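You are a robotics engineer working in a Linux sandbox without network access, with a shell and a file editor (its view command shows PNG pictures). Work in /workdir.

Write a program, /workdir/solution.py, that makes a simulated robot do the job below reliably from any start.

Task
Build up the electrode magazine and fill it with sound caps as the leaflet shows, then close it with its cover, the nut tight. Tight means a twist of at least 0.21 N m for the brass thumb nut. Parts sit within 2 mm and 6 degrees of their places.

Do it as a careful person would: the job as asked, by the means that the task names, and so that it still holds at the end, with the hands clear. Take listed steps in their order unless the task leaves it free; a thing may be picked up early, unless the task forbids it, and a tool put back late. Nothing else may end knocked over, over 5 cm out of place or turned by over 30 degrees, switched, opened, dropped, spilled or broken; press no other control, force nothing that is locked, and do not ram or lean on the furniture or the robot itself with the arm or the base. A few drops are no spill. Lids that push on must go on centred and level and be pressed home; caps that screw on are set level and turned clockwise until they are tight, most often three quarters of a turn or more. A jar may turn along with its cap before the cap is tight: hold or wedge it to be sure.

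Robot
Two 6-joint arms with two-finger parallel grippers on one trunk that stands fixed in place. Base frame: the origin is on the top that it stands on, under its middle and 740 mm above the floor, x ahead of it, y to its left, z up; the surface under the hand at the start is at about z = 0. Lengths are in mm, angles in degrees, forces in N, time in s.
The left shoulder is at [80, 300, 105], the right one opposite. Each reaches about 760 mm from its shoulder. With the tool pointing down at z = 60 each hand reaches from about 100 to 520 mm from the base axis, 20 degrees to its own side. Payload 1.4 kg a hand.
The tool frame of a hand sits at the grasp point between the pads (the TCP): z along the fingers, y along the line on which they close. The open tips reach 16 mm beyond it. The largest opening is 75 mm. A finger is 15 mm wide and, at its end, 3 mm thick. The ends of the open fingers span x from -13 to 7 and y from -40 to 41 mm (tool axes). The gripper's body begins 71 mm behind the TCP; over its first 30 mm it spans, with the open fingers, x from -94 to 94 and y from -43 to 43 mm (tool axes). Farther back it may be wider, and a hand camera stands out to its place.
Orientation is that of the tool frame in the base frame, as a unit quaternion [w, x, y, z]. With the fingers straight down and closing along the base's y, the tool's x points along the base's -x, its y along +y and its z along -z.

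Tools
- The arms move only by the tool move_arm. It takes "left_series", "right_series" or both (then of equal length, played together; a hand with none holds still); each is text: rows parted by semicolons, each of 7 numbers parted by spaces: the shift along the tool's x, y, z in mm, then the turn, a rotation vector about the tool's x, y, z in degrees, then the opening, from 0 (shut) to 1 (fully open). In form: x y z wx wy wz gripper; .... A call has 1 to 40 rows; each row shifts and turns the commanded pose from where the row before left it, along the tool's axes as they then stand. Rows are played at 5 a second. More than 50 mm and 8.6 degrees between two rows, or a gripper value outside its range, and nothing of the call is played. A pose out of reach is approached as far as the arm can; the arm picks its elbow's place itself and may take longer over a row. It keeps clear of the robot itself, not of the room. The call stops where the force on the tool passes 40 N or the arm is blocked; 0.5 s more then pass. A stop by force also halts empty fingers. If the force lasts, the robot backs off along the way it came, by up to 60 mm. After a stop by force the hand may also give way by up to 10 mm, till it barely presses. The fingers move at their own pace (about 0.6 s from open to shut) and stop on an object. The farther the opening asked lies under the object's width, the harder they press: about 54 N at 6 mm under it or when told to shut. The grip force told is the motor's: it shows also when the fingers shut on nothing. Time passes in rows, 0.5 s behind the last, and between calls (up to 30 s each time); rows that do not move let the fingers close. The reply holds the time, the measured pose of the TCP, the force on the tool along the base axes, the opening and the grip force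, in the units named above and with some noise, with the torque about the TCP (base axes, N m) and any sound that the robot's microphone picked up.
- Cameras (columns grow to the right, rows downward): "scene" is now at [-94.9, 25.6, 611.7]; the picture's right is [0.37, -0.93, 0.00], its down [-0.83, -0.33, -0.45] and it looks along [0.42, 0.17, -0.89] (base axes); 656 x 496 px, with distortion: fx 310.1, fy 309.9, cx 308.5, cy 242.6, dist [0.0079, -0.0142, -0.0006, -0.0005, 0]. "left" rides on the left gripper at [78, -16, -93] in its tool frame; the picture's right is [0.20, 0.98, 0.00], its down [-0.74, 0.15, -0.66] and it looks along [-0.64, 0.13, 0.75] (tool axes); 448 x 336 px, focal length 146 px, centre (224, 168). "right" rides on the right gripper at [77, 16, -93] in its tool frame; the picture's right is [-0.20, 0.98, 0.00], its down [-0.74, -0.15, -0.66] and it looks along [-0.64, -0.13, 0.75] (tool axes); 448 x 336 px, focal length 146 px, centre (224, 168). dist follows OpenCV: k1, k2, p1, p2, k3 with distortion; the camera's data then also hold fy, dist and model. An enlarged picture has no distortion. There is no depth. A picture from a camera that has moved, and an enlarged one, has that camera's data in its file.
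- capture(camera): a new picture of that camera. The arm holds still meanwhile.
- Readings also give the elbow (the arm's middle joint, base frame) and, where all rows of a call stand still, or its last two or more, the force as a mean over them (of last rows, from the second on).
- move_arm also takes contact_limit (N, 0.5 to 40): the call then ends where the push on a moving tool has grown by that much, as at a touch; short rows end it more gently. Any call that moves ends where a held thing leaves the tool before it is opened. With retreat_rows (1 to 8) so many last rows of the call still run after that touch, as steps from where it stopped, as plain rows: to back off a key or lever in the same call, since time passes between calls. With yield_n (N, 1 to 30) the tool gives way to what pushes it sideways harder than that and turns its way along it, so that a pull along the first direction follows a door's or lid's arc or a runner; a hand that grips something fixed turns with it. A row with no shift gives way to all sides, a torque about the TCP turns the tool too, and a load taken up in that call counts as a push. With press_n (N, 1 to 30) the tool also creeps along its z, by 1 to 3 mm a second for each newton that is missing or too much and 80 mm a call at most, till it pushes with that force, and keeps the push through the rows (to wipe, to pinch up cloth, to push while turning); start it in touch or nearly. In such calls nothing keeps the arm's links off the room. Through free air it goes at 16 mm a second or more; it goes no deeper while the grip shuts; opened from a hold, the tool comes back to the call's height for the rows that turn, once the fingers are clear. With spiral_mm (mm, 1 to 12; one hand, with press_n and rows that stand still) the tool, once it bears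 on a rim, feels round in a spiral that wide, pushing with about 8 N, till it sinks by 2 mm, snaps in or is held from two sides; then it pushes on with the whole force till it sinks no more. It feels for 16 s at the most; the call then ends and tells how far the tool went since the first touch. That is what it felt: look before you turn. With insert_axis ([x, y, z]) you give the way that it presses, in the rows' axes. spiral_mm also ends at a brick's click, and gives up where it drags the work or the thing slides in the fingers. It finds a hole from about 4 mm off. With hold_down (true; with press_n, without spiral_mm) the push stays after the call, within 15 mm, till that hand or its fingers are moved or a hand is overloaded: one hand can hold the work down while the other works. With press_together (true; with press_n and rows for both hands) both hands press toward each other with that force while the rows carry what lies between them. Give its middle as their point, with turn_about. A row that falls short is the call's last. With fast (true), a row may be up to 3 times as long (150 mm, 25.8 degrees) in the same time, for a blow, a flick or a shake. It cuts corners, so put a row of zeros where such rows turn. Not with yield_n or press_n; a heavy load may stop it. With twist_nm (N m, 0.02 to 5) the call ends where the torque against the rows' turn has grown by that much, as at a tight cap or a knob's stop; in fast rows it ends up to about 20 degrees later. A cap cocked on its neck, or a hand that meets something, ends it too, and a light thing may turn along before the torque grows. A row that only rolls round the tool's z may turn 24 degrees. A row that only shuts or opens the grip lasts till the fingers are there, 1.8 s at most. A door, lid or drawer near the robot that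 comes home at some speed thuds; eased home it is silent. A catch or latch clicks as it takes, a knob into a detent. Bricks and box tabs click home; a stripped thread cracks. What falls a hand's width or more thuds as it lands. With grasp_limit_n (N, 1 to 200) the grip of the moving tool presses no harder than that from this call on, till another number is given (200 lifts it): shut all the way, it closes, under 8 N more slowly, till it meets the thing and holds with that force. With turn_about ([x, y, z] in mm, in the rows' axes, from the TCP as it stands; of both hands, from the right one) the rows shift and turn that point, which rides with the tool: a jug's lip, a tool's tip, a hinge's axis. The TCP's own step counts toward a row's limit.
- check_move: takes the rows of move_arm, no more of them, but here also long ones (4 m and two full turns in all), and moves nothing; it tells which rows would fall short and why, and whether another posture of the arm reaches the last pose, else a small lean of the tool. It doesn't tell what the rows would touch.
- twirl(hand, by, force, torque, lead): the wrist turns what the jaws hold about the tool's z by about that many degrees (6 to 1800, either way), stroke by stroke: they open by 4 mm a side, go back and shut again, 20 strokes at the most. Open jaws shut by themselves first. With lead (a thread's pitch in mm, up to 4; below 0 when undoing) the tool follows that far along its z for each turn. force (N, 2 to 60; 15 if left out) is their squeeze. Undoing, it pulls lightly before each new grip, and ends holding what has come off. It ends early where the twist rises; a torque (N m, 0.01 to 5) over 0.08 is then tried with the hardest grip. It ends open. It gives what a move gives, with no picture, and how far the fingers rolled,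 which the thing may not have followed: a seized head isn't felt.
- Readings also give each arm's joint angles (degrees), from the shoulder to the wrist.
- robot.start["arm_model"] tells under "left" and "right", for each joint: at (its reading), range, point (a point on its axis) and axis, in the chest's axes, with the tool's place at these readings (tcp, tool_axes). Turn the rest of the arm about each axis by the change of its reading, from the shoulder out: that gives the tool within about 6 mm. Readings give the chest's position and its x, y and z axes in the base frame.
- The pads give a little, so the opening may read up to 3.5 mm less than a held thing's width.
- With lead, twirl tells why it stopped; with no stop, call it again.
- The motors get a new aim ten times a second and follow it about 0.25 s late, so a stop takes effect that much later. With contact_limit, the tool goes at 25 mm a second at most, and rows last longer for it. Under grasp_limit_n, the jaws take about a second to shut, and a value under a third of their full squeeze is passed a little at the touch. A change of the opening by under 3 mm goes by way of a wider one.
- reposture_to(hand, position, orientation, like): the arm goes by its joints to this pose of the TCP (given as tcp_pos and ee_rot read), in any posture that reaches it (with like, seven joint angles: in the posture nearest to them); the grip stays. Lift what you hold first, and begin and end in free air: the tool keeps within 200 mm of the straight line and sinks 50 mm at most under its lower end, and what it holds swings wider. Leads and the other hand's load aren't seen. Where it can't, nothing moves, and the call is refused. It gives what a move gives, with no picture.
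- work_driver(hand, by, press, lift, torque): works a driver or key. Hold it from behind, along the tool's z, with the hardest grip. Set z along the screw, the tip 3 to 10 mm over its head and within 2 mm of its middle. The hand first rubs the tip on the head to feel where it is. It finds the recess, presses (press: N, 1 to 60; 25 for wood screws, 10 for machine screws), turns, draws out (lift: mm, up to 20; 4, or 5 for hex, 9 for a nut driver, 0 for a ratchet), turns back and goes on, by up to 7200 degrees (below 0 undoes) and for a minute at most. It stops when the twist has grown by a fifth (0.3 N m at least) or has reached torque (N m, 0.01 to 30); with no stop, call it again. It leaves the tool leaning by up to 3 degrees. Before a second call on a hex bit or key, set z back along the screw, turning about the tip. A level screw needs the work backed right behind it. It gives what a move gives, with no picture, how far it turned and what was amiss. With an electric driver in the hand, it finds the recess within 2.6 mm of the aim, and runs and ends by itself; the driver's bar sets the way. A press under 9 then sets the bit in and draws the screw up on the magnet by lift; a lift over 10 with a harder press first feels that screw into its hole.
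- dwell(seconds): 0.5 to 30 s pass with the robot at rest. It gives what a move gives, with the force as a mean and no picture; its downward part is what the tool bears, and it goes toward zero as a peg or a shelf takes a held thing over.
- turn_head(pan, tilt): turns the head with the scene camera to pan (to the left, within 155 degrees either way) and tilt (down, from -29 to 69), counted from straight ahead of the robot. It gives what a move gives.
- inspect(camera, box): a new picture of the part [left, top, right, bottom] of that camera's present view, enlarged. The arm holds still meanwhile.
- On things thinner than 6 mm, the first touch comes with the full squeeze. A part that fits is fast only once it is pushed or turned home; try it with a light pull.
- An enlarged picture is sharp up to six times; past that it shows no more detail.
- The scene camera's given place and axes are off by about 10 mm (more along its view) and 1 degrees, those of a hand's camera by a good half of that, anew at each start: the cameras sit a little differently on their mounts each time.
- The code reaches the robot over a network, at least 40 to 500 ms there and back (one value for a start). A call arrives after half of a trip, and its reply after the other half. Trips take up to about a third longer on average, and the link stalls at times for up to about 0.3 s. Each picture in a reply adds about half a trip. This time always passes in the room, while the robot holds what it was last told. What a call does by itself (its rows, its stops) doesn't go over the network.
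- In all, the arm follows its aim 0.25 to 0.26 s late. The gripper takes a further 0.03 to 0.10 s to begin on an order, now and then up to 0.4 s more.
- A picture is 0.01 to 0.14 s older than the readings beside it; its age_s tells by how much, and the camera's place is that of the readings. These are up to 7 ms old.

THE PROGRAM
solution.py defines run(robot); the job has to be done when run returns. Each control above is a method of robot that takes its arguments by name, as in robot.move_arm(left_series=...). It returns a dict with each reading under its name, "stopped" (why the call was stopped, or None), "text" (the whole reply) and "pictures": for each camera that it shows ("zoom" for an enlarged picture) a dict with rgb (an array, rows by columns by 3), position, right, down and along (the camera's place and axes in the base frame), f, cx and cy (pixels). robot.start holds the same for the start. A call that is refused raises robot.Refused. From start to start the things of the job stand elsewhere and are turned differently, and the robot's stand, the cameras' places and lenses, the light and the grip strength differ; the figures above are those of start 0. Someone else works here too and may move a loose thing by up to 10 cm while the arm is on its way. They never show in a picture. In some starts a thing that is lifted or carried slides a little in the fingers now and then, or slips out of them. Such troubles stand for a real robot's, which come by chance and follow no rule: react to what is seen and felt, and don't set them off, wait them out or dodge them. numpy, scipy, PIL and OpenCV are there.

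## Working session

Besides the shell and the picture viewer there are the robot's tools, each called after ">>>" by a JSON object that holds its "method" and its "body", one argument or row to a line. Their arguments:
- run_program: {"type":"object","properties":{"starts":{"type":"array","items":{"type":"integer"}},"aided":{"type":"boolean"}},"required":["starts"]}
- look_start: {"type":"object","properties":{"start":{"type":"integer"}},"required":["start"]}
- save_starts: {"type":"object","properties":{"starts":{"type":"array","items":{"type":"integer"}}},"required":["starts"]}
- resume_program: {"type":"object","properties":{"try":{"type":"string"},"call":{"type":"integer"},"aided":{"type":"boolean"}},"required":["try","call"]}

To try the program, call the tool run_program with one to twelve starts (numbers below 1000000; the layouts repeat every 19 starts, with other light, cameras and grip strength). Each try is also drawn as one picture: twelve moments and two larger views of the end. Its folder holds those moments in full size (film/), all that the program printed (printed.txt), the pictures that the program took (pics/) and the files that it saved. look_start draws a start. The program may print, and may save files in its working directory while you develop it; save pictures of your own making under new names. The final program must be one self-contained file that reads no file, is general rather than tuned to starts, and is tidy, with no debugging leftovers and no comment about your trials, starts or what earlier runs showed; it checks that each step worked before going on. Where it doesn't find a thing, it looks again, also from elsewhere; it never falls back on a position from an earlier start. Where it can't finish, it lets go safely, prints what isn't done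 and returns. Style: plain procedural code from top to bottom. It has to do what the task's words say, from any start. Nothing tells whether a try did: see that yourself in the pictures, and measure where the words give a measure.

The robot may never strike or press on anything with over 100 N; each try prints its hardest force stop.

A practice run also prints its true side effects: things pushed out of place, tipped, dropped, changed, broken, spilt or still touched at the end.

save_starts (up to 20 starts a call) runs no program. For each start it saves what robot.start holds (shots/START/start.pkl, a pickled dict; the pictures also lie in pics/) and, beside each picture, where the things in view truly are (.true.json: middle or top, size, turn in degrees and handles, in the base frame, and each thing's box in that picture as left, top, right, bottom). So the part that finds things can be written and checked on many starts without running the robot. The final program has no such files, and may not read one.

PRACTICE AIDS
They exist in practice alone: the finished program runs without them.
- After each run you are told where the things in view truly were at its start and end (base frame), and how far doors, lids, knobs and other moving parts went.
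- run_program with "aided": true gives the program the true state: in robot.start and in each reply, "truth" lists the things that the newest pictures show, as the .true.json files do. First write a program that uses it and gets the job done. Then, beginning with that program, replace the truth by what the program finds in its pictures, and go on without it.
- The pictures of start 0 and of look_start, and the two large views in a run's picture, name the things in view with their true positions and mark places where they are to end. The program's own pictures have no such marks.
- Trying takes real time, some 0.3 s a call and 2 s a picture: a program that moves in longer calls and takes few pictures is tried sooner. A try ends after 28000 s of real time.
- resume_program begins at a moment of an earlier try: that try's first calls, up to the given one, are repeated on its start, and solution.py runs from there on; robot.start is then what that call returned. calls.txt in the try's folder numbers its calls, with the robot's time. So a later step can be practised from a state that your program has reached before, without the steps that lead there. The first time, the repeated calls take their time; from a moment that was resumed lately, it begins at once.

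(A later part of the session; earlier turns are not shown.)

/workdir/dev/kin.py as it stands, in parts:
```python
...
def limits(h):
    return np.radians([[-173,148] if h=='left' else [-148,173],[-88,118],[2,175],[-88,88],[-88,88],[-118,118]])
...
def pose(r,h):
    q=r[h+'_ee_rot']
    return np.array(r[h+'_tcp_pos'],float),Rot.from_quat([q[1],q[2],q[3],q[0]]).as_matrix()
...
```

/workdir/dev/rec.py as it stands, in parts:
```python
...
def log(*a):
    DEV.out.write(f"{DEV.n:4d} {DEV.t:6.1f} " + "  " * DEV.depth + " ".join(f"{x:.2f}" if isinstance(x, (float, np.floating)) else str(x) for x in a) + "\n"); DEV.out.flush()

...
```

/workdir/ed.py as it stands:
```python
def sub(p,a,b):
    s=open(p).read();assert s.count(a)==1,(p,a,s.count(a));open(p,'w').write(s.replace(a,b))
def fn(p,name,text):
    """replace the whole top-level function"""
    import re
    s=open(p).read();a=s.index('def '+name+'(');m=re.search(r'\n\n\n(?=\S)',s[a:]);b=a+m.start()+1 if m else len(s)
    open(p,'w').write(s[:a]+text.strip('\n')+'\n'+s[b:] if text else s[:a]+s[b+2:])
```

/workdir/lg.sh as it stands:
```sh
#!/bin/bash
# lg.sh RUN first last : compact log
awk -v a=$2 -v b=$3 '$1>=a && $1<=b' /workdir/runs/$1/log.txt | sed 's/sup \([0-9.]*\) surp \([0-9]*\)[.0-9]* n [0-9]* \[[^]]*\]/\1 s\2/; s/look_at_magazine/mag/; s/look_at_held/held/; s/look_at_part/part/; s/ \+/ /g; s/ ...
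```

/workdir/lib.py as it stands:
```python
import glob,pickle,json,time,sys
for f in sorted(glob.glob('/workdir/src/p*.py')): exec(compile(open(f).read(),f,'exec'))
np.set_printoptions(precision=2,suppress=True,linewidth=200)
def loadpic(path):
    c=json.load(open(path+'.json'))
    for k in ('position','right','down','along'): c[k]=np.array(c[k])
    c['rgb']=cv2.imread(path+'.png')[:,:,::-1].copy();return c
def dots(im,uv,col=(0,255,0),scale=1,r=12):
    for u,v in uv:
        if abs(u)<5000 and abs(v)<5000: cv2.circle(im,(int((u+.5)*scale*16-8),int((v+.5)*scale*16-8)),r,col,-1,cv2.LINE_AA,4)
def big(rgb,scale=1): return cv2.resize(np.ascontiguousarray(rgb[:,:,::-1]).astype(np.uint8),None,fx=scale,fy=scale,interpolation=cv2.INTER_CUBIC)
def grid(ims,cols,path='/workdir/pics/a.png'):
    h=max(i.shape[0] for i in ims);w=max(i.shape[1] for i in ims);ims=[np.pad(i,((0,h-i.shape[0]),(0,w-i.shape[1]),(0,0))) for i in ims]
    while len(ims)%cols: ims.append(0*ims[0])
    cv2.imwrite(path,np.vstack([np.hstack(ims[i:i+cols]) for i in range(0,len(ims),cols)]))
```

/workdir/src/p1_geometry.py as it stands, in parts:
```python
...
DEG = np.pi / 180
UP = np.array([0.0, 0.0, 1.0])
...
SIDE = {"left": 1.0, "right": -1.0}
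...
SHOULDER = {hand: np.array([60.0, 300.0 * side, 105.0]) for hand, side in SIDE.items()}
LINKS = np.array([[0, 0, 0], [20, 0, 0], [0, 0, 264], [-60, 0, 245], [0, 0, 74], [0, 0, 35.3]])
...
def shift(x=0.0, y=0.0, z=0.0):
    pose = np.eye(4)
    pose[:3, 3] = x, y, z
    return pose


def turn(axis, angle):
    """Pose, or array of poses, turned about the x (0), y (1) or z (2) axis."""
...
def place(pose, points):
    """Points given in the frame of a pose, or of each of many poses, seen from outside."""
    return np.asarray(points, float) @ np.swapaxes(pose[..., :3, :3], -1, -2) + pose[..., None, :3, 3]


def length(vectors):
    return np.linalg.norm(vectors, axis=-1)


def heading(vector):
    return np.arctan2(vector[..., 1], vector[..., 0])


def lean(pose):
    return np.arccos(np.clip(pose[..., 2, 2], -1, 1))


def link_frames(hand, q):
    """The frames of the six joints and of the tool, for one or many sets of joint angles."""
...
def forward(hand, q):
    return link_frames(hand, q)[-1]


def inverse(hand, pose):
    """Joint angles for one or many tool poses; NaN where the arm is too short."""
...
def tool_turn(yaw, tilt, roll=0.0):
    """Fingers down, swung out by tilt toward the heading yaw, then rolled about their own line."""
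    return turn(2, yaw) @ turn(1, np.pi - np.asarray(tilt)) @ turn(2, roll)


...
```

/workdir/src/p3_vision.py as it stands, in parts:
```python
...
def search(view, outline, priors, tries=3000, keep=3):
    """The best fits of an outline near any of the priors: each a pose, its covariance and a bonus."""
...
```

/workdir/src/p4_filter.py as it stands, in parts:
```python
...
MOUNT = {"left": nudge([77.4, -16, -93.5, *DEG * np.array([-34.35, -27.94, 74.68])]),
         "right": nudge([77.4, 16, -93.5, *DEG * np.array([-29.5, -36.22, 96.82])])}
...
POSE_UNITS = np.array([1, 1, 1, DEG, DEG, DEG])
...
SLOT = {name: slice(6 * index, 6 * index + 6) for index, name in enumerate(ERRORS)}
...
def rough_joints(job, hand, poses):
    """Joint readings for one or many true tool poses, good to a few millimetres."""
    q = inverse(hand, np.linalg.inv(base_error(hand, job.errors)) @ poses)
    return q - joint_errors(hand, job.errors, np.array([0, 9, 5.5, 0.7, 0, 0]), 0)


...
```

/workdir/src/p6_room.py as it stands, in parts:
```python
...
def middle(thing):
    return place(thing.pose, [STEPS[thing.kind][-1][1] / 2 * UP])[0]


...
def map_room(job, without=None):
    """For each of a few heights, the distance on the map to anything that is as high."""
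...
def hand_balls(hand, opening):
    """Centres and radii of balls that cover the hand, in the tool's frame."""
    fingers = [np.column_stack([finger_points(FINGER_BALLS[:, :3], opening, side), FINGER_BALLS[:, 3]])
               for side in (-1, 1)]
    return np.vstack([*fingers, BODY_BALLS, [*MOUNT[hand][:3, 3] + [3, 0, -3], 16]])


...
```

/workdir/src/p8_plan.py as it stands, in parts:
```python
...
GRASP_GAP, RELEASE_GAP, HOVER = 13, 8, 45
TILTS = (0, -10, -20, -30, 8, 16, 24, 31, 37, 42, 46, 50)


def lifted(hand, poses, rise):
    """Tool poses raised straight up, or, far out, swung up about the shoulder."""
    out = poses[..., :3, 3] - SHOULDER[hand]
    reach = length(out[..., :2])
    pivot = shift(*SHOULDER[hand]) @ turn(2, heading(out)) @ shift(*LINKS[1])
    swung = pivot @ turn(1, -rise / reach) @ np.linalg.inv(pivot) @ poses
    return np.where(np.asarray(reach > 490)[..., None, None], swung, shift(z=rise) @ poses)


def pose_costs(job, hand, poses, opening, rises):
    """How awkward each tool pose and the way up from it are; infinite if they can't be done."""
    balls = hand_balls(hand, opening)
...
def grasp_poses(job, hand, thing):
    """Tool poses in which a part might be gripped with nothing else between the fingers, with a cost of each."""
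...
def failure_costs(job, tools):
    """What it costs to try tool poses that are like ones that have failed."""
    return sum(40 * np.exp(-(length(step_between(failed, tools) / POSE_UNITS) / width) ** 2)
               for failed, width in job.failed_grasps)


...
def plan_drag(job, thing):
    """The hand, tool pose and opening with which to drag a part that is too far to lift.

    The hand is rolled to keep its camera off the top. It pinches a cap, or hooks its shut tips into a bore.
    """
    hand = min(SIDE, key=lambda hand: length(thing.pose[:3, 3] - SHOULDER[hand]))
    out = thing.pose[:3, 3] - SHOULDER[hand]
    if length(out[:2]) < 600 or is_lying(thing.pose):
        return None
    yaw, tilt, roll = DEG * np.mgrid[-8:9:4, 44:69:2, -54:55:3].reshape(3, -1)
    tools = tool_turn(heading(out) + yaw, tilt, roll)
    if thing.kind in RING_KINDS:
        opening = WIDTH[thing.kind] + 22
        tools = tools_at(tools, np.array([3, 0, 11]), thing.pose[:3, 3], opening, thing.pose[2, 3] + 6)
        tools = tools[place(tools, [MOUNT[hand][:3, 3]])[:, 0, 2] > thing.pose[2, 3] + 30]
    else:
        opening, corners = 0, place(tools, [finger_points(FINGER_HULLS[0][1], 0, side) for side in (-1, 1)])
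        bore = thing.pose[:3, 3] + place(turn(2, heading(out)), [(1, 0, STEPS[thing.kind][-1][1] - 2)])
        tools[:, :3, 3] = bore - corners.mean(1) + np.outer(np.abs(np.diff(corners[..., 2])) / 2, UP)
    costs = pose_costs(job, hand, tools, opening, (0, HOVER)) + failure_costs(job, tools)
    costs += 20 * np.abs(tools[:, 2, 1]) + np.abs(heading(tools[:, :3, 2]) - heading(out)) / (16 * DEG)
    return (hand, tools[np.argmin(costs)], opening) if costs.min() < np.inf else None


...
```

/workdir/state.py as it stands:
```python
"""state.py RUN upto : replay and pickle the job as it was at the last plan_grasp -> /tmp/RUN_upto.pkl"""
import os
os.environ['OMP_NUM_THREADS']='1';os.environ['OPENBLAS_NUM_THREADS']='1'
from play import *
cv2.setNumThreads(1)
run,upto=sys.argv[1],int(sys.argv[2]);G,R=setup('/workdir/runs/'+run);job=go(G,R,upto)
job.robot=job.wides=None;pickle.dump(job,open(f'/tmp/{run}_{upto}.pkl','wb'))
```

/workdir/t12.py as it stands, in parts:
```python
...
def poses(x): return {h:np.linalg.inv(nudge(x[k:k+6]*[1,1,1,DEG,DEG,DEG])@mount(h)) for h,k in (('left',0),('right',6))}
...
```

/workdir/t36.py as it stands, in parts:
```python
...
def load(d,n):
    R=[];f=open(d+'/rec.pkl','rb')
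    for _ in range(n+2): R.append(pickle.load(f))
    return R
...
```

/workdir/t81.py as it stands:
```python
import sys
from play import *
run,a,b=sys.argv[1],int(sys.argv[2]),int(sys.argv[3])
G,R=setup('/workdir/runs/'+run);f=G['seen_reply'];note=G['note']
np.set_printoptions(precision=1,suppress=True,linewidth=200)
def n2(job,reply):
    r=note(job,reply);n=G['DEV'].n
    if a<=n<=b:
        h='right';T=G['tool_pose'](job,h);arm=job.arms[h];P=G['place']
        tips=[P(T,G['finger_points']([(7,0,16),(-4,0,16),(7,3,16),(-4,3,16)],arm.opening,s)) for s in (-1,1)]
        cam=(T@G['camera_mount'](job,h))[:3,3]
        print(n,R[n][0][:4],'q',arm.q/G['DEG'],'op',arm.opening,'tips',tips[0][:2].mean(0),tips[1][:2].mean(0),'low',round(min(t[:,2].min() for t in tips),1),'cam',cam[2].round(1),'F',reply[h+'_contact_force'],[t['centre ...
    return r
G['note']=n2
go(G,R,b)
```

```bash
cd /workdir && grep LIMIT runs/034_start5/log.txt | cut -c12-; echo; diff <(grep LIMIT runs/034_start5/log.txt | cut -c12-) <(grep LIMIT runs/034_start24/log.txt | cut -c12-) | grep -c '^>' ; for s in 4 23 42 61 80 99; do echo == $s; grep -E "plan_drag|approach ->|draw_nearer|NOTE|STOPPED|lower|aim" runs/034_start$s/log.txt | sed 's/ \+/ /g' | cut -c1-110 | awk '{printf "%s | ", $0} /plan_drag|draw_nearer ->|NOTE/{print ""}' | sed 's/[0-9]* [0-9.]* \(aim\|lower\) ->/\1/g' | cut -c1-260; done
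```

```text
 LIMIT z -8 tilt -10  105b    99b   117b   141b   144b   141b   123b  
 LIMIT z -8 tilt -20  102b    90b    99b   120b   126b   123b   120b  
 LIMIT z -8 tilt -30   96b    84b    78b    93b   102b   105b   108b  
 LIMIT z -8 tilt -38   90b    81b    72b    78b    87b    87b    96b  
 LIMIT z -8 tilt -45   87b    75b    63b    63b    69b    72b    81b  
 LIMIT z 7 tilt -10   99b    96b   111b   138b   144b   138b   123b  
 LIMIT z 7 tilt -20   96b    90b    93b   111b   120b   120b   117b  
 LIMIT z 7 tilt -30   93b    84b    78b    93b    99b    99b   102b  
 LIMIT z 7 tilt -38   90b    81b    72b    78b    78b    84b    90b  
 LIMIT z 7 tilt -45   87b    78b    69b    63b    66b    72b    78b  
 LIMIT z 22 tilt -10   93b    90b   102b   135b   138b   135b   117b  
 LIMIT z 22 tilt -20   90b    87b    93b   102b   111b   114b   108b  
 LIMIT z 22 tilt -30   90b    84b    78b    87b    93b    93b    96b  
 LIMIT z 22 tilt -38   90b    81b    78b    72b    78b    78b    84b  
 LIMIT z 22 tilt -45   87b    81b    78b    72b    66b    72b    75b  
 LIMIT z 37 tilt -10   87b    87b    99b   120b   126b   123b   111b  
 LIMIT z 37 tilt -20   87b    84b    78b    99b   102b   102b   102b  
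 LIMIT z 37 tilt -30   87b    81b    78b    78b    87b    87b    90b  
 LIMIT z 37 tilt -38   87b    81b    78b    78b    78b    78b    84b  
 LIMIT z 37 tilt -45   84b    81b    81b    78b    72b    72b    75b  
 LIMIT z 52 tilt -10   84b    81b    78b   111b   117b   111b    99b  
 LIMIT z 52 tilt -20   81b    81b    78b    93b    99b    96b    87b  
 LIMIT z 52 tilt -30   81b    81b    78b    78b    87b    84b    84b  
 LIMIT z 52 tilt -38   81b    81b    78b    78b    78b    78b    81b  
 LIMIT z 52 tilt -45   84b     --     --     --     --     --    75b  

12
== 4
 50 88.8 plan_drag -> right tilt 66.00 q [ 8.6 75. 33.6 9.2 -4.7 41.9] | 
 50 88.8 plan_drag -> right tilt 66.00 q [ 8.6 75. 33.6 9.2 -4.7 41.9] | 
 57 102.6 approach -> moved |  57 102.6 plan_drag -> right tilt 64.00 q [11.2 76.4 29.3 13.8 8.6 54.1] | 
 57 102.6 plan_drag -> right tilt 64.00 q [11.2 76.4 29.3 13.8 8.6 54.1] | 
 aim 3.24 |  lower 4.75 |  72 124.5 approach -> there |  72 124.5 draw_nearer right |  75 134.2 STOPPED move_arm stopped in row 8 (right hand): the held thing left the tool; the commanded pose is  |  78 139.2 draw_nearer -> False | 
 113 185.0 plan_drag -> right tilt 64.00 q [12.6 74.5 33.1 12. 8.5 54.2] | 
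 113 185.0 plan_drag -> right tilt 64.00 q [12.6 74.5 33.1 12. 8.5 54.2] | 
 121 214.2 approach -> moved |  121 214.2 NOTE done False | 
== 23
 51 67.8 plan_drag -> right tilt 66.00 q [ 8.4 74.9 33.6 9.2 -5.5 41.4] | 
 51 67.8 plan_drag -> right tilt 66.00 q [ 8.4 74.9 33.6 9.2 -5.5 41.4] | 
 58 78.9 approach -> moved |  58 78.9 plan_drag -> right tilt 64.00 q [11. 76.3 29.5 13.7 7.8 53.6] | 
 58 78.9 plan_drag -> right tilt 64.00 q [11. 76.3 29.5 13.7 7.8 53.6] | 
 aim 0.37 |  lower 3.91 |  70 91.4 approach -> there |  70 91.4 draw_nearer right |  73 100.4 STOPPED move_arm stopped in row 11 (right hand): the held thing left the tool; the commanded pose is |  76 104.7 draw_nearer -> False | 
 108 139.3 NOTE done False | 
== 42
 50 67.3 plan_drag -> right tilt 66.00 q [ 8.3 75.8 31.3 10.4 -5.8 41.4] | 
 50 67.3 plan_drag -> right tilt 66.00 q [ 8.3 75.8 31.3 10.4 -5.8 41.4] | 
 aim 5.04 |  lower -3.82 |  61 81.4 approach -> there |  61 81.4 draw_nearer right |  67 94.8 draw_nearer -> True | 
 67 94.8 NOTE done True | 
== 61
 52 65.3 plan_drag -> right tilt 66.00 q [ 8.4 75.4 32.4 9.9 -5.9 41. ] | 
 52 65.3 plan_drag -> right tilt 66.00 q [ 8.4 75.4 32.4 9.9 -5.9 41. ] | 
 59 75.5 approach -> moved |  59 75.5 plan_drag -> right tilt 64.00 q [11. 76.4 29. 14. 7.5 53.4] | 
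 59 75.5 plan_drag -> right tilt 64.00 q [11. 76.4 29. 14. 7.5 53.4] | 
 64 80.8 approach -> moved |  64 80.8 plan_drag -> right tilt 68.00 q [ 8.6 79.9 25.3 9.9 -1.5 49.2] | 
 64 80.8 plan_drag -> right tilt 68.00 q [ 8.6 79.9 25.3 9.9 -1.5 49.2] | 
 71 87.9 STOPPED move_arm stopped in row 8 (right hand): the force on the tool passed its limit at 40 N (the r |  aim 4.41 |  lower -1.27 |  79 95.7 approach -> there |  79 95.7 draw_nearer right |  82 102.8 STOPPED move_arm stopped in row 5 (right hand): the 
 112 137.9 plan_drag -> right tilt 62.00 q [11.8 75. 30.4 16.1 7.3 53.5] | 
 112 137.9 plan_drag -> right tilt 62.00 q [11.8 75. 30.4 16.1 7.3 53.5] | 
 aim 8.24 |  lower -2.96 |  aim 8.04 |  lower -2.01 |  125 160.9 approach -> moved |  125 160.9 NOTE done False | 
== 80
 85 121.5 plan_drag -> right tilt 66.00 q [ 8.3 75.5 31.9 10.2 -5.6 41.6] | 
 85 121.5 plan_drag -> right tilt 66.00 q [ 8.3 75.5 31.9 10.2 -5.6 41.6] | 
 92 133.6 approach -> moved |  92 133.6 plan_drag -> right tilt 64.00 q [11. 76. 29.8 13.7 7.7 53.8] | 
 92 133.6 plan_drag -> right tilt 64.00 q [11. 76. 29.8 13.7 7.7 53.8] | 
 aim 0.36 |  lower 3.45 |  104 147.0 approach -> there |  104 147.0 draw_nearer right |  107 155.7 STOPPED move_arm stopped in row 7 (right hand): the held thing left the tool; the commanded pose is |  110 160.2 draw_nearer -> False | 
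 165 228.7 plan_drag -> right tilt 62.00 q [12.1 75. 30.1 16.4 7.5 54. ] | 
 165 228.7 plan_drag -> right tilt 62.00 q [12.1 75. 30.1 16.4 7.5 54. ] | 
 aim 4.42 |  lower -20.87 |  179 257.2 approach -> moved |  179 257.2 plan_drag -> right tilt 64.00 q [12.2 78. 25.7 15.8 7.6 53.8] | 
 179 257.2 plan_drag -> right tilt 64.00 q [12.2 78. 25.7 15.8 7.6 53.8] | 
 aim 1.61 |  lower -6.75 |  aim 5.83 |  lower 5.65 |  204 290.9 approach -> moved |  204 290.9 plan_drag -> right tilt 68.00 q [ 8.6 80.7 23.4 11.7 -10.5 42.8] | 
 204 290.9 plan_drag -> right tilt 68.00 q [ 8.6 80.7 23.4 11.7 -10.5 42.8] | 
 211 299.8 approach -> moved |  211 299.8 NOTE done False | 
== 99
 83 95.2 plan_drag -> right tilt 66.00 q [ 8.3 76.1 31. 10.6 -5.7 41.2] | 
 83 95.2 plan_drag -> right tilt 66.00 q [ 8.3 76.1 31. 10.6 -5.7 41.2] | 
 aim 3.65 |  lower -1.10 |  aim 3.83 |  lower 0.82 |  103 118.7 approach -> there |  103 118.7 draw_nearer right |  109 132.3 draw_nearer -> True | 
 109 132.3 NOTE done True | 
```

```bash
cd /workdir && ./lg.sh 034_start4 48 79 250; ./lg.sh 034_start23 51 58 250;./lg.sh 034_start42 50 67 250; python3 t81.py 034_start42 52 67 | cut -c1-200;  python3 t81.py 034_start4 52 78 | cut -c1-200
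```

```text
 50 88.8 mag -> 0.60 s1
 50 88.8 calibrate -> True zero [-0. 0.8 -0.4 -3.3 -2. 3.4] base [-18.1 -15.8 1.2 -0.1 -1. -0.7] mount [ 3.1 -1.6 -1.7 -0.3 0.1 -0.2]
 50 88.8 plan_grasp -> copper [ 765.3 -162.6 11. ] lean 0.00 none
 50 88.8 plan_drag -> right tilt 66.00 q [ 8.6 75. 33.6 9.2 -4.7 41.9]
 50 88.8 plan_grasp -> copper [ 765.3 -162.6 11. ] lean 0.00 none
 50 88.8 plan_drag -> right tilt 66.00 q [ 8.6 75. 33.6 9.2 -4.7 41.9]
 50 88.8 approach right
 54 96.1 part -> 0.72 s2 copper [ 769.3 -162.7 11. ] lean 0.00 true [768, -151, 11] tilt 0
 55 99.3 move_tool -> True [30 16] miss [ 4.2 1. 21.1]
 56 99.3 part -> 0.69 s4 copper [ 772.3 -162.4 11. ] lean 0.00 true [768, -151, 11] tilt 0
 56 99.3 move_tool -> False [6] miss [ 0.6 0.7 25. ] F None
 57 102.6 move_tool -> True [12 25 45] miss [ -1. -0.2 -11.3]
 57 102.6 approach -> moved
 57 102.6 plan_grasp -> copper [ 772.3 -162.4 11. ] lean 0.00 none
 57 102.6 plan_drag -> right tilt 64.00 q [11.2 76.4 29.3 13.8 8.6 54.1]
 57 102.6 plan_grasp -> copper [ 772.3 -162.4 11. ] lean 0.00 none
 57 102.6 plan_drag -> right tilt 64.00 q [11.2 76.4 29.3 13.8 8.6 54.1]
 57 102.6 approach right
 61 107.0 part -> 0.69 s0 copper [ 769.8 -162.9 11. ] lean 0.00 true [768, -151, 11] tilt 0
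 62 110.2 move_tool -> True [30 16] miss [ 2.6 -1.8 15.1]
 63 110.2 part -> 0.71 s0 copper [ 769.2 -162.5 11. ] lean 0.00 true [768, -151, 11] tilt 0
 64 113.0 move_tool -> True [6] miss [ 2.5 -1.7 2.2]
 65 113.0 part -> 0.68 s0 copper [ 769.1 -162.3 11. ] lean 0.00 true [768, -151, 11] tilt 0
 68 119.1 aim -> 3.24
 71 124.5 lower -> 4.75
 72 124.5 part -> 0.65 s1 copper [ 770.1 -161.2 11. ] lean 0.00 true [768, -149, 11] tilt 0
 72 124.5 approach -> there
 72 124.5 draw_nearer right
 75 134.2 STOPPED move_arm stopped in row 8 (right hand): the held thing left the tool; the commanded pose is now the measured one [-0.3, -0.2, 0.6] [-8.2, -1.9, -0.5]
 78 139.2 draw_nearer -> False
 79 148.2 survey
 51 67.8 mag -> 0.59 s3
 51 67.8 calibrate -> True zero [-0. 0.8 -0.2 -3.5 -1.9 3.6] base [-21.8 -8.2 2.4 -0.2 -0.9 -1.6] mount [ -1.4 -0.5 -12.6 0.4 -0.1 0.5]
 51 67.8 plan_grasp -> copper [ 763.1 -165.9 11. ] lean 0.00 none
 51 67.8 plan_drag -> right tilt 66.00 q [ 8.4 74.9 33.6 9.2 -5.5 41.4]
 51 67.8 plan_grasp -> copper [ 763.1 -165.9 11. ] lean 0.00 none
 51 67.8 plan_drag -> right tilt 66.00 q [ 8.4 74.9 33.6 9.2 -5.5 41.4]
 51 67.8 approach right
 55 73.8 part -> 0.76 s1 copper [ 768.3 -166.5 11. ] lean 0.00 true [768, -151, 11] tilt 0
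 56 76.3 move_tool -> True [30 16] miss [ 3.9 -3.7 20.4]
 57 76.3 part -> 0.74 s1 copper [ 770.6 -166. 11. ] lean 0.00 true [768, -151, 11] tilt 0
 57 76.3 move_tool -> False [6] miss [ 2.1 -4.3 29.4] F None
 58 78.9 move_tool -> True [12 25 45] miss [ -1.3 -0.6 -10.6]
 58 78.9 approach -> moved
 58 78.9 plan_grasp -> copper [ 770.6 -166. 11. ] lean 0.00 none
 58 78.9 plan_drag -> right tilt 64.00 q [11. 76.3 29.5 13.7 7.8 53.6]
 58 78.9 plan_grasp -> copper [ 770.6 -166. 11. ] lean 0.00 none
 58 78.9 plan_drag -> right tilt 64.00 q [11. 76.3 29.5 13.7 7.8 53.6]
 58 78.9 approach right
 50 67.3 mag -> 0.57 s1
 50 67.3 calibrate -> True zero [ 0. 0.9 -1.2 -2.6 -2. 3.6] base [-8.5 -2.1 -0.8 -0.3 -0.8 0.8] mount [ 2.7 3.6 -3.6 0.4 0.2 0.1]
 50 67.3 plan_grasp -> copper [ 771.5 -129.2 11. ] lean 0.00 none
 50 67.3 plan_drag -> right tilt 66.00 q [ 8.3 75.8 31.3 10.4 -5.8 41.4]
 50 67.3 plan_grasp -> copper [ 771.5 -129.2 11. ] lean 0.00 none
 50 67.3 plan_drag -> right tilt 66.00 q [ 8.3 75.8 31.3 10.4 -5.8 41.4]
 50 67.3 approach right
 54 72.8 part -> 0.70 s2 copper [ 774.4 -129.2 11. ] lean 0.00 true [768, -151, 11] tilt 0
 55 75.2 move_tool -> True [30 16] miss [ 2.4 0. 13.3]
 56 75.2 part -> 0.55 s20 copper [ 779.1 -129.2 11.1] lean 0.00 true [768, -151, 11] tilt 0
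 56 75.2 move_tool -> False [6] miss [-3.1 0.4 17.4] F None
 58 77.9 aim -> 5.04
 60 81.4 lower -> -3.82
 61 81.4 part -> 0.64 s2 copper [ 780.2 -129.1 11.2] lean 0.00 true [768, -151, 11] tilt 0
 61 81.4 approach -> there
 61 81.4 draw_nearer right
 67 94.8 part -> 0.70 s1 copper [ 704.2 -138. 11. ] lean 0.00 true [699, -156, 11] tilt 0
 67 94.8 draw_nearer -> True
 67 94.8 plan_grasp -> copper [ 704.2 -138. 11. ] lean 0.00 right tilt 50.00 q [16.9 69.2 31.3 35.3 19.5 12.5]
 67 94.8 NOTE done True
 67 94.8 END 130.15
53 move q [ 8.4 72.5 28.4 11.4 -5.8 41.4] op 46.0 tips [ 782.1 -144.3   69.4] [ 783.4 -111.2  101.3] low 63.8 cam 87.5 F [-2.6, -1.5, 2.4] [[768.0, -151.0, 11.0]]
55 move q [ 8.1 78.5 21.9 15.  -6.1 41.6] op 38.1 tips [ 782.6 -142.1   40.6] [ 784.8 -114.6   66.9] low 35.1 cam 61.7 F [1.2, 0.2, 3.2] [[768.0, -151.0, 11.0]]
57 move q [ 8.2 78.3 22.8 12.2 -6.  41.6] op 38.1 tips [ 786.3 -140.9   43.2] [ 787.8 -113.6   69.7] low 37.6 cam 60.9 F [6.2, 0.4, -1.1] [[768.0, -151.0, 11.0]]
58 move q [ 8.2 77.5 24.4 11.  -6.  41.6] op 38.1 tips [ 786.3 -140.9   43.1] [ 787.7 -113.6   69.6] low 37.5 cam 60.4 F [2.4, 0.3, -1.1] [[768.0, -151.0, 11.0]]
59 move q [ 8.3 81.9 20.7 12.4 -6.  41.6] op 38.1 tips [ 785.7 -141.3   14.2] [ 787.9 -113.8   40.5] low 8.7 cam 35.4 F [4.9, 0.7, -0.3] [[768.0, -151.0, 11.0]]
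60 move q [ 8.2 81.5 22.5 11.1 -6.1 41.6] op 37.8 tips [ 785.  -141.4    7.7] [ 787.4 -114.1   33.8] low 2.2 cam 29.5 F [1.4, 0.1, 2.7] [[768.0, -151.0, 11.0]]
62 move q [ 8.2 83.8 19.2 10.8 -6.2 41.6] op 37.8 tips [ 789.2 -140.4    6.9] [ 790.8 -113.3   33.1] low 1.3 cam 25.7 F [0.9, -0.6, 4.4] [[768.0, -151.0, 11.0]]
63 move q [ 8.2 83.6 21.2  8.1 -6.2 41.8] op 17.6 tips [ 791.1 -132.9    8.6] [ 791.7 -120.3   20.8] low 3.0 cam 19.0 F [-2.7, -0.1, 2.0] [[768.0, -147.0, 11.0]]
64 move q [  7.7  54.7  79.1 -20.4  -6.8  41.8] op 17.4 tips [ 713.5 -147.8    9.9] [ 714.2 -135.4   22. ] low 4.3 cam 21.1 F [10.9, 1.9, -1.3] []
65 move q [  7.7  54.5  79.3 -21.   -7.7  41.7] op 37.2 tips [ 712.7 -152.1    5.8] [ 713.6 -125.7   32.1] low 0.3 cam 23.2 F [8.1, 3.0, -1.9] []
66 move q [  7.8  50.9  79.2 -21.2  -7.7  41.8] op 37.4 tips [ 718.  -151.    48.6] [ 717.1 -124.8   75.2] low 42.9 cam 57.4 F [2.2, -0.3, -3.4] []
53 move q [ 8.6 70.2 34.4  8.4 -4.7 41.8] op 46.0 tips [ 772.2 -179.    64.1] [ 775.2 -146.    96. ] low 58.5 cam 80.9 F [-7.4, -2.0, 2.3] [[768.0, -151.0, 11.0]]
55 move q [ 8.3 76.6 24.4 12.7 -5.2 41.8] op 38.0 tips [ 779.  -174.8   48.7] [ 781.8 -147.5   75. ] low 43.1 cam 64.8 F [2.1, 0.7, 2.6] [[768.0, -151.0, 11.0]]
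57 move q [ 8.3 72.9 26.9 11.6 -5.4 41.8] op 38.0 tips [ 778.5 -174.7   75.8] [ 780.4 -147.5  102.3] low 70.2 cam 88.0 F [7.3, 3.1, -2.7] [[768.0, -151.0, 11.0]]
58 repo q [ 8.3 73.8 26.4 12.3 -5.4 41.8] op 38.0 tips [ 777.6 -174.8   68. ] [ 779.9 -147.6   94.4] low 62.4 cam 82.1 F [-7.2, -0.4, -1.2] [[768.0, -151.0, 11.0]]
60 move q [11.1 70.5 32.3 11.6  8.4 53.9] op 46.0 tips [ 774.  -178.5   60.6] [ 786.3 -151.    95.4] low 55.4 cam 91.3 F [3.9, 0.4, -0.4] [[768.0, -151.0, 11.0]]
62 move q [11.1 72.3 32.3 11.8  8.8 54.2] op 38.0 tips [ 773.6 -176.7   42.4] [ 784.7 -154.    70.8] low 37.2 cam 73.1 F [-1.4, -2.4, 2.4] [[768.0, -151.0, 11.0]]
64 move q [11.2 74.3 32.1 11.8  8.5 54.2] op 38.0 tips [ 771.4 -176.5   19.2] [ 783.3 -153.6   47.1] low 14.1 cam 52.9 F [-1.0, -1.2, 2.4] [[768.0, -151.0, 11.0]]
66 move q [11.1 74.9 31.1 12.3  7.7 54.2] op 38.0 tips [ 771.5 -173.6   18.8] [ 783.2 -150.8   46.8] low 13.7 cam 53.0 F [1.6, 0.3, -0.2] [[768.0, -150.0, 11.0]]
67 move q [11.1 74.8 31.1 12.3  8.2 54.2] op 38.0 tips [ 771.8 -174.5   19. ] [ 783.5 -151.6   47. ] low 13.9 cam 53.0 F [1.9, 0.6, -1.2] [[768.0, -149.0, 11.0]]
68 move q [11.1 74.7 31.2 13.1  8.1 54.2] op 38.0 tips [ 769.7 -174.9   16.4] [ 781.8 -151.9   44.1] low 11.3 cam 51.6 F [2.0, -0.4, -0.7] [[768.0, -149.0, 11.0]]
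69 move q [11.1 74.7 31.4 12.9  8.1 54.2] op 38.0 tips [ 769.2 -175.    14.9] [ 781.4 -152.    42.6] low 9.9 cam 50.4 F [-3.2, -0.8, 1.3] [[768.0, -149.0, 11.0]]
70 move q [11.1 74.9 30.9 13.2  8.1 54.2] op 38.0 tips [ 769.9 -174.8   16.4] [ 782.  -151.9   44.1] low 11.3 cam 51.6 F [-4.1, -1.0, 1.9] [[768.0, -149.0, 11.0]]
71 move q [11.1 75.2 30.4 13.5  8.1 54.2] op 38.0 tips [ 770.1 -174.8   15.8] [ 782.2 -151.8   43.5] low 10.7 cam 51.1 F [-4.6, -1.0, 1.5] [[768.0, -149.0, 11.0]]
73 move q [11.1 75.8 31.  13.1  8.1 54.2] op 38.0 tips [ 768.  -175.6    4.3] [ 780.6 -152.5   31.8] low -0.7 cam 41.2 F [-9.1, -2.9, 6.4] [[768.0, -149.0, 11.0]]
74 move q [11.2 76.6 30.5 12.2  8.1 54.2] op 17.5 tips [ 773.6 -168.9    8.4] [ 779.2 -158.3   21.1] low 3.3 cam 36.9 F [-7.5, -2.7, 4.9] [[769.0, -145.0, 12.0]]
75 move q [10.5 72.9 39.4  7.3  7.2 54.3] op 0.0 tips [ 769.4 -167.5    6.8] [ 769.4 -167.5    6.8] low 1.8 cam 30.2 F [-8.2, -1.9, -0.5] [[770.0, -136.0, 11.0]]
76 repo q [10.6 72.4 40.1  6.7  7.2 54.3] op 0.0 tips [ 769.4 -167.5    9.6] [ 769.4 -167.5    9.6] low 4.5 cam 32.3 F [3.8, 2.0, -0.2] [[770.0, -136.0, 11.0]]
77 move q [10.7 72.6 39.5  5.4  6.5 54.6] op 38.0 tips [ 768.1 -175.6    5.5] [ 779.3 -153.1   34. ] low 0.4 cam 39.7 F [1.4, -0.7, -0.3] [[770.0, -134.0, 11.0]]
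78 move q [10.8 69.3 39.7  5.   6.4 54.7] op 38.0 tips [ 772.7 -174.2   44.9] [ 782.2 -152.    74.3] low 39.7 cam 73.7 F [8.7, 2.4, -2.7] [[770.0, -134.0, 11.0]]
```

```bash
cd /workdir && cat > t84.py <<'E'
exec(open('/workdir/lib.py').read())
import re
hand='right';out=np.array([np.cos(-43*DEG),np.sin(-43*DEG),0]);balls=hand_balls(hand,29)
D=[]
for l in open('runs/034_start5/log.txt'):
    m=re.search(r'LIMIT z (\S+) tilt (\S+) (.*)',l)
    if not m: continue
    z,tilt=float(m[1]),float(m[2]);row=[]
    for dy,v in zip((-45,-30,-15,0,15,30,45),m[3].split()):
        if v=='--': row.append('      ');continue
        r=float(v[:-1])-1.5
        T=shift(*(SHOULDER[hand]*[1,1,0]+r*out+z*UP))@tool_turn((-43+dy)*DEG,tilt*DEG)@shift(z=-16)
        q=inverse(hand,T);fr=link_frames(hand,q);c=place(fr[-1],balls[:,:3]);up=place(np.linalg.inv(fr[1]),c)
        g1=np.hypot(length(up[:,:2]),np.maximum(np.abs(up[:,2]-132)-132,0))-46-balls[:,3]
        g2=np.hypot(length((c-SHOULDER[hand])[:,:2]),np.maximum(c[:,2]-55,0))-66-balls[:,3]
        row.append(f'{g1.min():4.0f}/{g2.min():3.0f}');D.append((z,tilt,dy,r,q))
    print(f'{z:4.0f}{tilt:5.0f}',' '.join(row))
pickle.dump(D,open('/tmp/limits.pkl','wb'))
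for f in sorted(glob.glob('shots/*/pics/*scene*.true.json')):
    s=int(f.split('/')[1])
    T=json.load(open(f));T=T if isinstance(T,list) else T.get('things',T)
    for t in T:
        c=np.array(t.get('centre',t.get('middle',[0,0,0])))
        for h in SIDE:
            r=length((c-SHOULDER[h])[:2])
            if r<150 and s<19: print(s,t['name'],c,h,round(r))
E
python3 t84.py; diff <(grep LIMIT runs/034_start5/log.txt | cut -c12-) <(grep LIMIT runs/034_start24/log.txt | cut -c12-) | head -12
```

```text
  -8  -10   13/ 21   -2/ 11   -8/ 11    0/ 20   -1/ 20    2/ 20   -0/ 15
  -8  -20   19/ 19   -2/ 10   -8/ 17   -1/ 27    0/ 28   -1/ 26    4/ 26
  -8  -30   19/ 13    1/  5  -12/  2   -8/ 21   -5/ 26   -4/ 25    1/ 25
  -8  -38   18/  8    5/  2   -7/ -3   -8/  7   -5/ 12   -8/  8   -2/ 14
  -8  -45   20/  5    7/ -3   -6/-11  -10/ -7  -10/ -5  -11/ -6   -7/ -1
   7  -10   12/ 15   -2/ 15  -10/ 18   -1/ 28    0/ 29    1/ 28    2/ 25
   7  -20   16/ 13   -1/ 10  -12/ 17   -8/ 31   -5/ 34   -3/ 34    2/ 34
   7  -30   16/ 10    1/  5  -13/  2   -8/ 21   -8/ 23   -9/ 19   -4/ 19
   7  -38   17/  8    4/  2   -9/ -3  -10/  7  -15/  3  -13/  5   -8/  8
   7  -45   18/  5    7/ -0   -4/ -5  -13/ -7  -15/ -8  -14/ -6  -12/ -4
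  22  -10   11/  9   -3/  9  -13/ 25   -2/ 37   -3/ 36    0/ 37    0/ 33
  22  -20   13/  7   -2/  7  -10/ 17  -14/ 30  -11/ 34   -7/ 34   -4/ 25
  22  -30   15/  7    1/  5  -12/  2  -13/ 16  -13/ 17  -14/ 13   -9/ 13
  22  -38   17/  8    3/  2   -5/  3  -15/  1  -15/  3  -18/ -1  -14/  2
  22  -45   16/  5    7/  3    0/  4   -8/  2  -17/ -8  -16/ -6  -16/ -7
  37  -10    5/  3   -2/  6  -11/ 22  -10/ 41  -10/ 42   -6/ 42   -1/ 27
  37  -20   14/  4   -1/  4  -17/  2  -13/ 27  -16/ 25  -14/ 22   -6/ 19
  37  -30   14/  4    0/  2  -10/  2  -18/  7  -16/ 11  -17/  7  -12/  7
  37  -38   15/  5    4/  2   -5/  3  -11/  7  -15/  3  -18/ -1  -13/  2
  37  -45   14/  2    6/  3    1/  7   -5/  8  -14/ -2  -17/ -6  -17/ -7
  52  -10    2/  0   -1/  0  -19/  1  -12/ 38  -12/ 40  -10/ 30   -5/ 15
  52  -20    7/ -2   -0/  1  -14/  2  -14/ 21  -15/ 22  -15/ 16  -14/  4
  52  -30   11/ -2    2/  2   -8/  2  -16/  7  -15/ 11  -17/  5  -14/  1
  52  -38   11/ -1    4/  2   -4/  3  -10/  7  -15/  3  -17/ -1  -14/ -1
  52  -45   14/  2                                     -16/ -7
0 domed copper cap [107. 170.  11.] left 138
1 pointed silver cap [ 184. -303.    8.] right 124
1 brass thumb nut [ 150. -258.    9.] right 99
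10 domed copper cap [  72. -151.   11.] right 149
11 pointed silver cap [127. 170.  12.] left 146
12 domed copper cap [178. 250.  11.] left 128
17 domed copper cap [131. 229.  11.] left 100
2 red end stop [ 161. -404.   11.] right 145
3 domed copper cap [ 165. -303.   11.] right 105
9 red end stop [136. 178.  11.] left 144
1,2c1,2
<  LIMIT z -8 tilt -10  105b    99b   117b   141b   144b   141b   123b  
<  LIMIT z -8 tilt -20  102b    90b    99b   120b   126b   123b   120b  
---
>  LIMIT z -8 tilt -10  105b    99b   120b   141b   144b   141b   123b  
>  LIMIT z -8 tilt -20  102b    90b    93b   120b   126b   123b   120b  
4c4
<  LIMIT z -8 tilt -38   90b    81b    72b    78b    87b    87b    96b  
---
>  LIMIT z -8 tilt -38   90b    81b    72b    78b    87b    87b    93b  
6c6
<  LIMIT z 7 tilt -10   99b    96b   111b   138b   144b   138b   123b  
```

```bash
cd /workdir && python3 - <<'E'
from ed import *
sub('src/p8_plan.py','''np.array([3, 0, 11]), thing.pose[:3, 3], opening, thing.pose[2, 3] + 6)''','''np.array([7, 0, 17]), thing.pose[:3, 3], opening, thing.pose[2, 3] + 6)''')
sub('src/p8_plan.py','''    costs = pose_costs(job, hand, tools, opening, (0, HOVER)) + failure_costs(job, tools)
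    costs += 20 * np.abs(tools[:, 2, 1]) + np.abs(heading(tools[:, :3, 2]) - heading(out)) / (16 * DEG)
''','''    costs = pose_costs(job, hand, shift(*4 * out / length(out)) @ tools, opening, (0, HOVER)) + failure_costs(job, tools) / 10
    costs += 20 * np.abs(tools[:, 2, 1]) + np.abs(heading(tools[:, :3, 2]) - heading(out)) / (16 * DEG)
''')
sub('src/p8_plan.py','TILTS = (0, -10, -20, -30, 8,','TILTS = (0, -10, -20, -30, -38, 8,')
fn('src/p8_plan.py','lifted','''
def lifted(hand, poses, rise):
    """Tool poses raised straight up; far out, swung up about the shoulder; close by it, also drawn back."""
    out = poses[..., :3, 3] - SHOULDER[hand]
    reach = length(out[..., :2])
    pivot = shift(*SHOULDER[hand]) @ turn(2, heading(out)) @ shift(*LINKS[1])
    swung = pivot @ turn(1, -rise / reach) @ np.linalg.inv(pivot) @ poses
    raised = shift(z=rise) @ poses
    raised[..., :2, 3] -= rise * np.clip((105 - reach[..., None]) / 8, 0, 2) * poses[..., :2, 2]
    return np.where(np.asarray(reach > 490)[..., None, None], swung, raised)
''')
E
python3 state.py 033_start24 121; python3 state.py 034_start4 53; cat > t85.py <<'E'
exec(open('/workdir/lib.py').read())
job=pickle.load(open('/tmp/033_start24_121.pkl','rb'));job.failed_grasps=[]
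t=[l for l in job.loose if l.kind=='copper' and middle(l)[0]<150][0];print(middle(t),job.errors[SLOT['right','base']]/POSE_UNITS,job.errors[SLOT['right','zero']]/DEG)
hand='right';map_room(job,t)
tools,c0=grasp_poses(job,hand,t);c=c0+pose_costs(job,hand,tools,29,(0,15,HOVER))
for i in np.argsort(c)[:30]:
    if c[i]==np.inf: break
    s=''
    for rise in (0,6,16,45):
        q=rough_joints(job,hand,lifted(hand,tools[i],rise));T=forward(hand,q);tip=place(T,[(0,0,16)])[0]-SHOULDER[hand]*[1,1,0]
        s+=f' | r {length(tip[:2]):.0f} z {tip[2]:.0f}'
    print(f'{c[i]:.1f} tilt {(np.pi-lean(tools[i]))/DEG:.0f} read tilt {(np.pi-lean(T))/DEG:.0f} off {(heading(-T[:3,2])-heading(tip))/DEG:.0f}',s,(q/DEG).round())
job=pickle.load(open('/tmp/034_start4_53.pkl','rb'))
t=[l for l in job.loose if l.kind=='copper' and middle(l)[0]>750][0];map_room(job,t);p0=t.pose
for dx in (0,4,8,12):
    t.pose=shift(dx)@p0;h,T,op=plan_drag(job,t);print(middle(t),'tilt',180-lean(T)/DEG,'slope',np.arcsin(T[2,1])/DEG,rough_joints(job,h,T)/DEG,'cam',(T@MOUNT[h])[2,3])
E
python3 t85.py
```

```text
[ 122.28 -347.44   10.94] [ 9.91  3.82 -5.28 -0.21 -1.16  1.44] [ 0.    0.73 -1.24  2.07 -0.14 -1.  ]
14.5 tilt 20 read tilt 18 off -28  | r 74 z 6 | r 77 z 12 | r 82 z 22 | r 99 z 51 [-73.  -9. 133.  75.  -4.  16.]
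14.8 tilt 20 read tilt 18 off -36  | r 74 z 6 | r 76 z 12 | r 81 z 22 | r 97 z 51 [-80. -11. 134.  75.  -5.  19.]
15.4 tilt 30 read tilt 29 off -19  | r 72 z 7 | r 77 z 13 | r 86 z 23 | r 113 z 51 [-69.   5. 125.  78.  -4.  10.]
16.0 tilt 30 read tilt 28 off -25  | r 72 z 7 | r 77 z 13 | r 85 z 23 | r 110 z 52 [-76.   4. 126.  78.  -5.  13.]
16.3 tilt 30 read tilt 28 off -32  | r 72 z 7 | r 76 z 13 | r 83 z 23 | r 106 z 52 [-83.   2. 128.  77.  -7.  15.]
17.0 tilt 20 read tilt 18 off -43  | r 74 z 6 | r 76 z 12 | r 80 z 22 | r 93 z 51 [-87. -13. 136.  75.  -6.  22.]
17.2 tilt 38 read tilt 37 off -18  | r 70 z 7 | r 77 z 13 | r 88 z 23 | r 122 z 52 [-70.  15. 119.  82.  -5.   9.]
17.7 tilt 30 read tilt 29 off -13  | r 72 z 7 | r 77 z 13 | r 87 z 23 | r 115 z 51 [-62.   6. 124.  78.  -3.   8.]
17.8 tilt 38 read tilt 36 off -24  | r 71 z 7 | r 76 z 13 | r 86 z 23 | r 118 z 52 [-77.  14. 121.  81.  -6.  11.]
18.7 tilt 30 read tilt 28 off -39  | r 73 z 7 | r 76 z 13 | r 81 z 23 | r 102 z 52 [-91.   0. 130.  77.  -8.  17.]
19.1 tilt 30 read tilt 28 off -45  | r 73 z 7 | r 75 z 13 | r 79 z 23 | r 97 z 52 [-98.  -2. 132.  77.  -9.  19.]
20.1 tilt 38 read tilt 36 off -30  | r 71 z 7 | r 76 z 13 | r 85 z 23 | r 114 z 52 [-85.  12. 123.  81.  -7.  13.]
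21.4 tilt 38 read tilt 37 off -12  | r 70 z 7 | r 77 z 13 | r 89 z 23 | r 124 z 52 [-62.  16. 118.  82.  -3.   7.]
22.3 tilt 20 read tilt 18 off -28  | r 74 z 11 | r 77 z 17 | r 82 z 27 | r 99 z 56 [-73. -10. 132.  76.  -4.  16.]
22.4 tilt 30 read tilt 29 off -19  | r 72 z 12 | r 77 z 18 | r 86 z 28 | r 113 z 56 [-69.   5. 124.  79.  -4.  10.]
22.6 tilt 30 read tilt 28 off -25  | r 72 z 12 | r 77 z 18 | r 85 z 28 | r 110 z 57 [-76.   3. 125.  79.  -5.  13.]
22.6 tilt 20 read tilt 18 off -36  | r 74 z 11 | r 77 z 17 | r 81 z 27 | r 97 z 56 [-80. -12. 133.  76.  -5.  19.]
23.2 tilt 30 read tilt 28 off -32  | r 72 z 12 | r 76 z 18 | r 83 z 28 | r 106 z 57 [-83.   2. 127.  79.  -7.  15.]
23.8 tilt 30 read tilt 28 off -39  | r 73 z 12 | r 76 z 18 | r 81 z 28 | r 102 z 57 [-91.  -0. 129.  78.  -8.  17.]
23.8 tilt 38 read tilt 37 off -18  | r 71 z 12 | r 77 z 18 | r 88 z 28 | r 122 z 57 [-70.  15. 119.  83.  -5.   9.]
24.3 tilt 38 read tilt 36 off -24  | r 71 z 12 | r 77 z 18 | r 87 z 28 | r 118 z 57 [-77.  13. 120.  83.  -6.  11.]
24.9 tilt 38 read tilt 36 off -30  | r 71 z 12 | r 76 z 18 | r 85 z 28 | r 114 z 57 [-85.  11. 122.  82.  -7.  13.]
25.1 tilt 20 read tilt 18 off -43  | r 74 z 11 | r 76 z 17 | r 80 z 27 | r 93 z 56 [-87. -14. 135.  76.  -6.  22.]
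25.2 tilt 38 read tilt 36 off -42  | r 72 z 12 | r 75 z 18 | r 80 z 28 | r 103 z 57 [-101.    7.  127.   81.  -10.   16.]
25.3 tilt 38 read tilt 37 off -12  | r 70 z 12 | r 77 z 18 | r 89 z 28 | r 124 z 57 [-62.  16. 118.  84.  -3.   7.]
25.4 tilt 38 read tilt 36 off -36  | r 72 z 12 | r 75 z 18 | r 83 z 28 | r 109 z 57 [-93.   9. 124.  81.  -9.  14.]
25.5 tilt 38 read tilt 36 off -36  | r 72 z 7 | r 75 z 13 | r 82 z 23 | r 109 z 52 [-93.  10. 125.  80.  -9.  14.]
25.7 tilt 30 read tilt 29 off -13  | r 72 z 12 | r 77 z 18 | r 87 z 28 | r 115 z 56 [-62.   6. 123.  80.  -3.   8.]
27.2 tilt 30 read tilt 28 off -45  | r 73 z 12 | r 75 z 18 | r 79 z 28 | r 97 z 57 [-98.  -3. 131.  78.  -9.  19.]
[ 765.29 -162.59   10.99] tilt 66.0 slope 42.75747794554476 [ 8.21 72.7  38.2   6.83 -5.03 41.71] cam 33.29064070155847
[ 769.29 -162.59   10.99] tilt 66.0 slope 42.75747794554476 [ 8.17 74.97 33.64  9.12 -5.01 41.72] cam 33.29064070155847
[ 773.29 -162.59   10.99] tilt 68.00000000000001 slope 46.10050209711187 [ 7.92 74.75 36.08  4.9  -5.28 44.89] cam 33.31160399720131
[ 777.29 -162.59   10.99] tilt 68.00000000000001 slope 48.599690318540965 [ 7.72 76.95 31.93  6.85 -5.41 47.84] cam 37.14566965663063
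```

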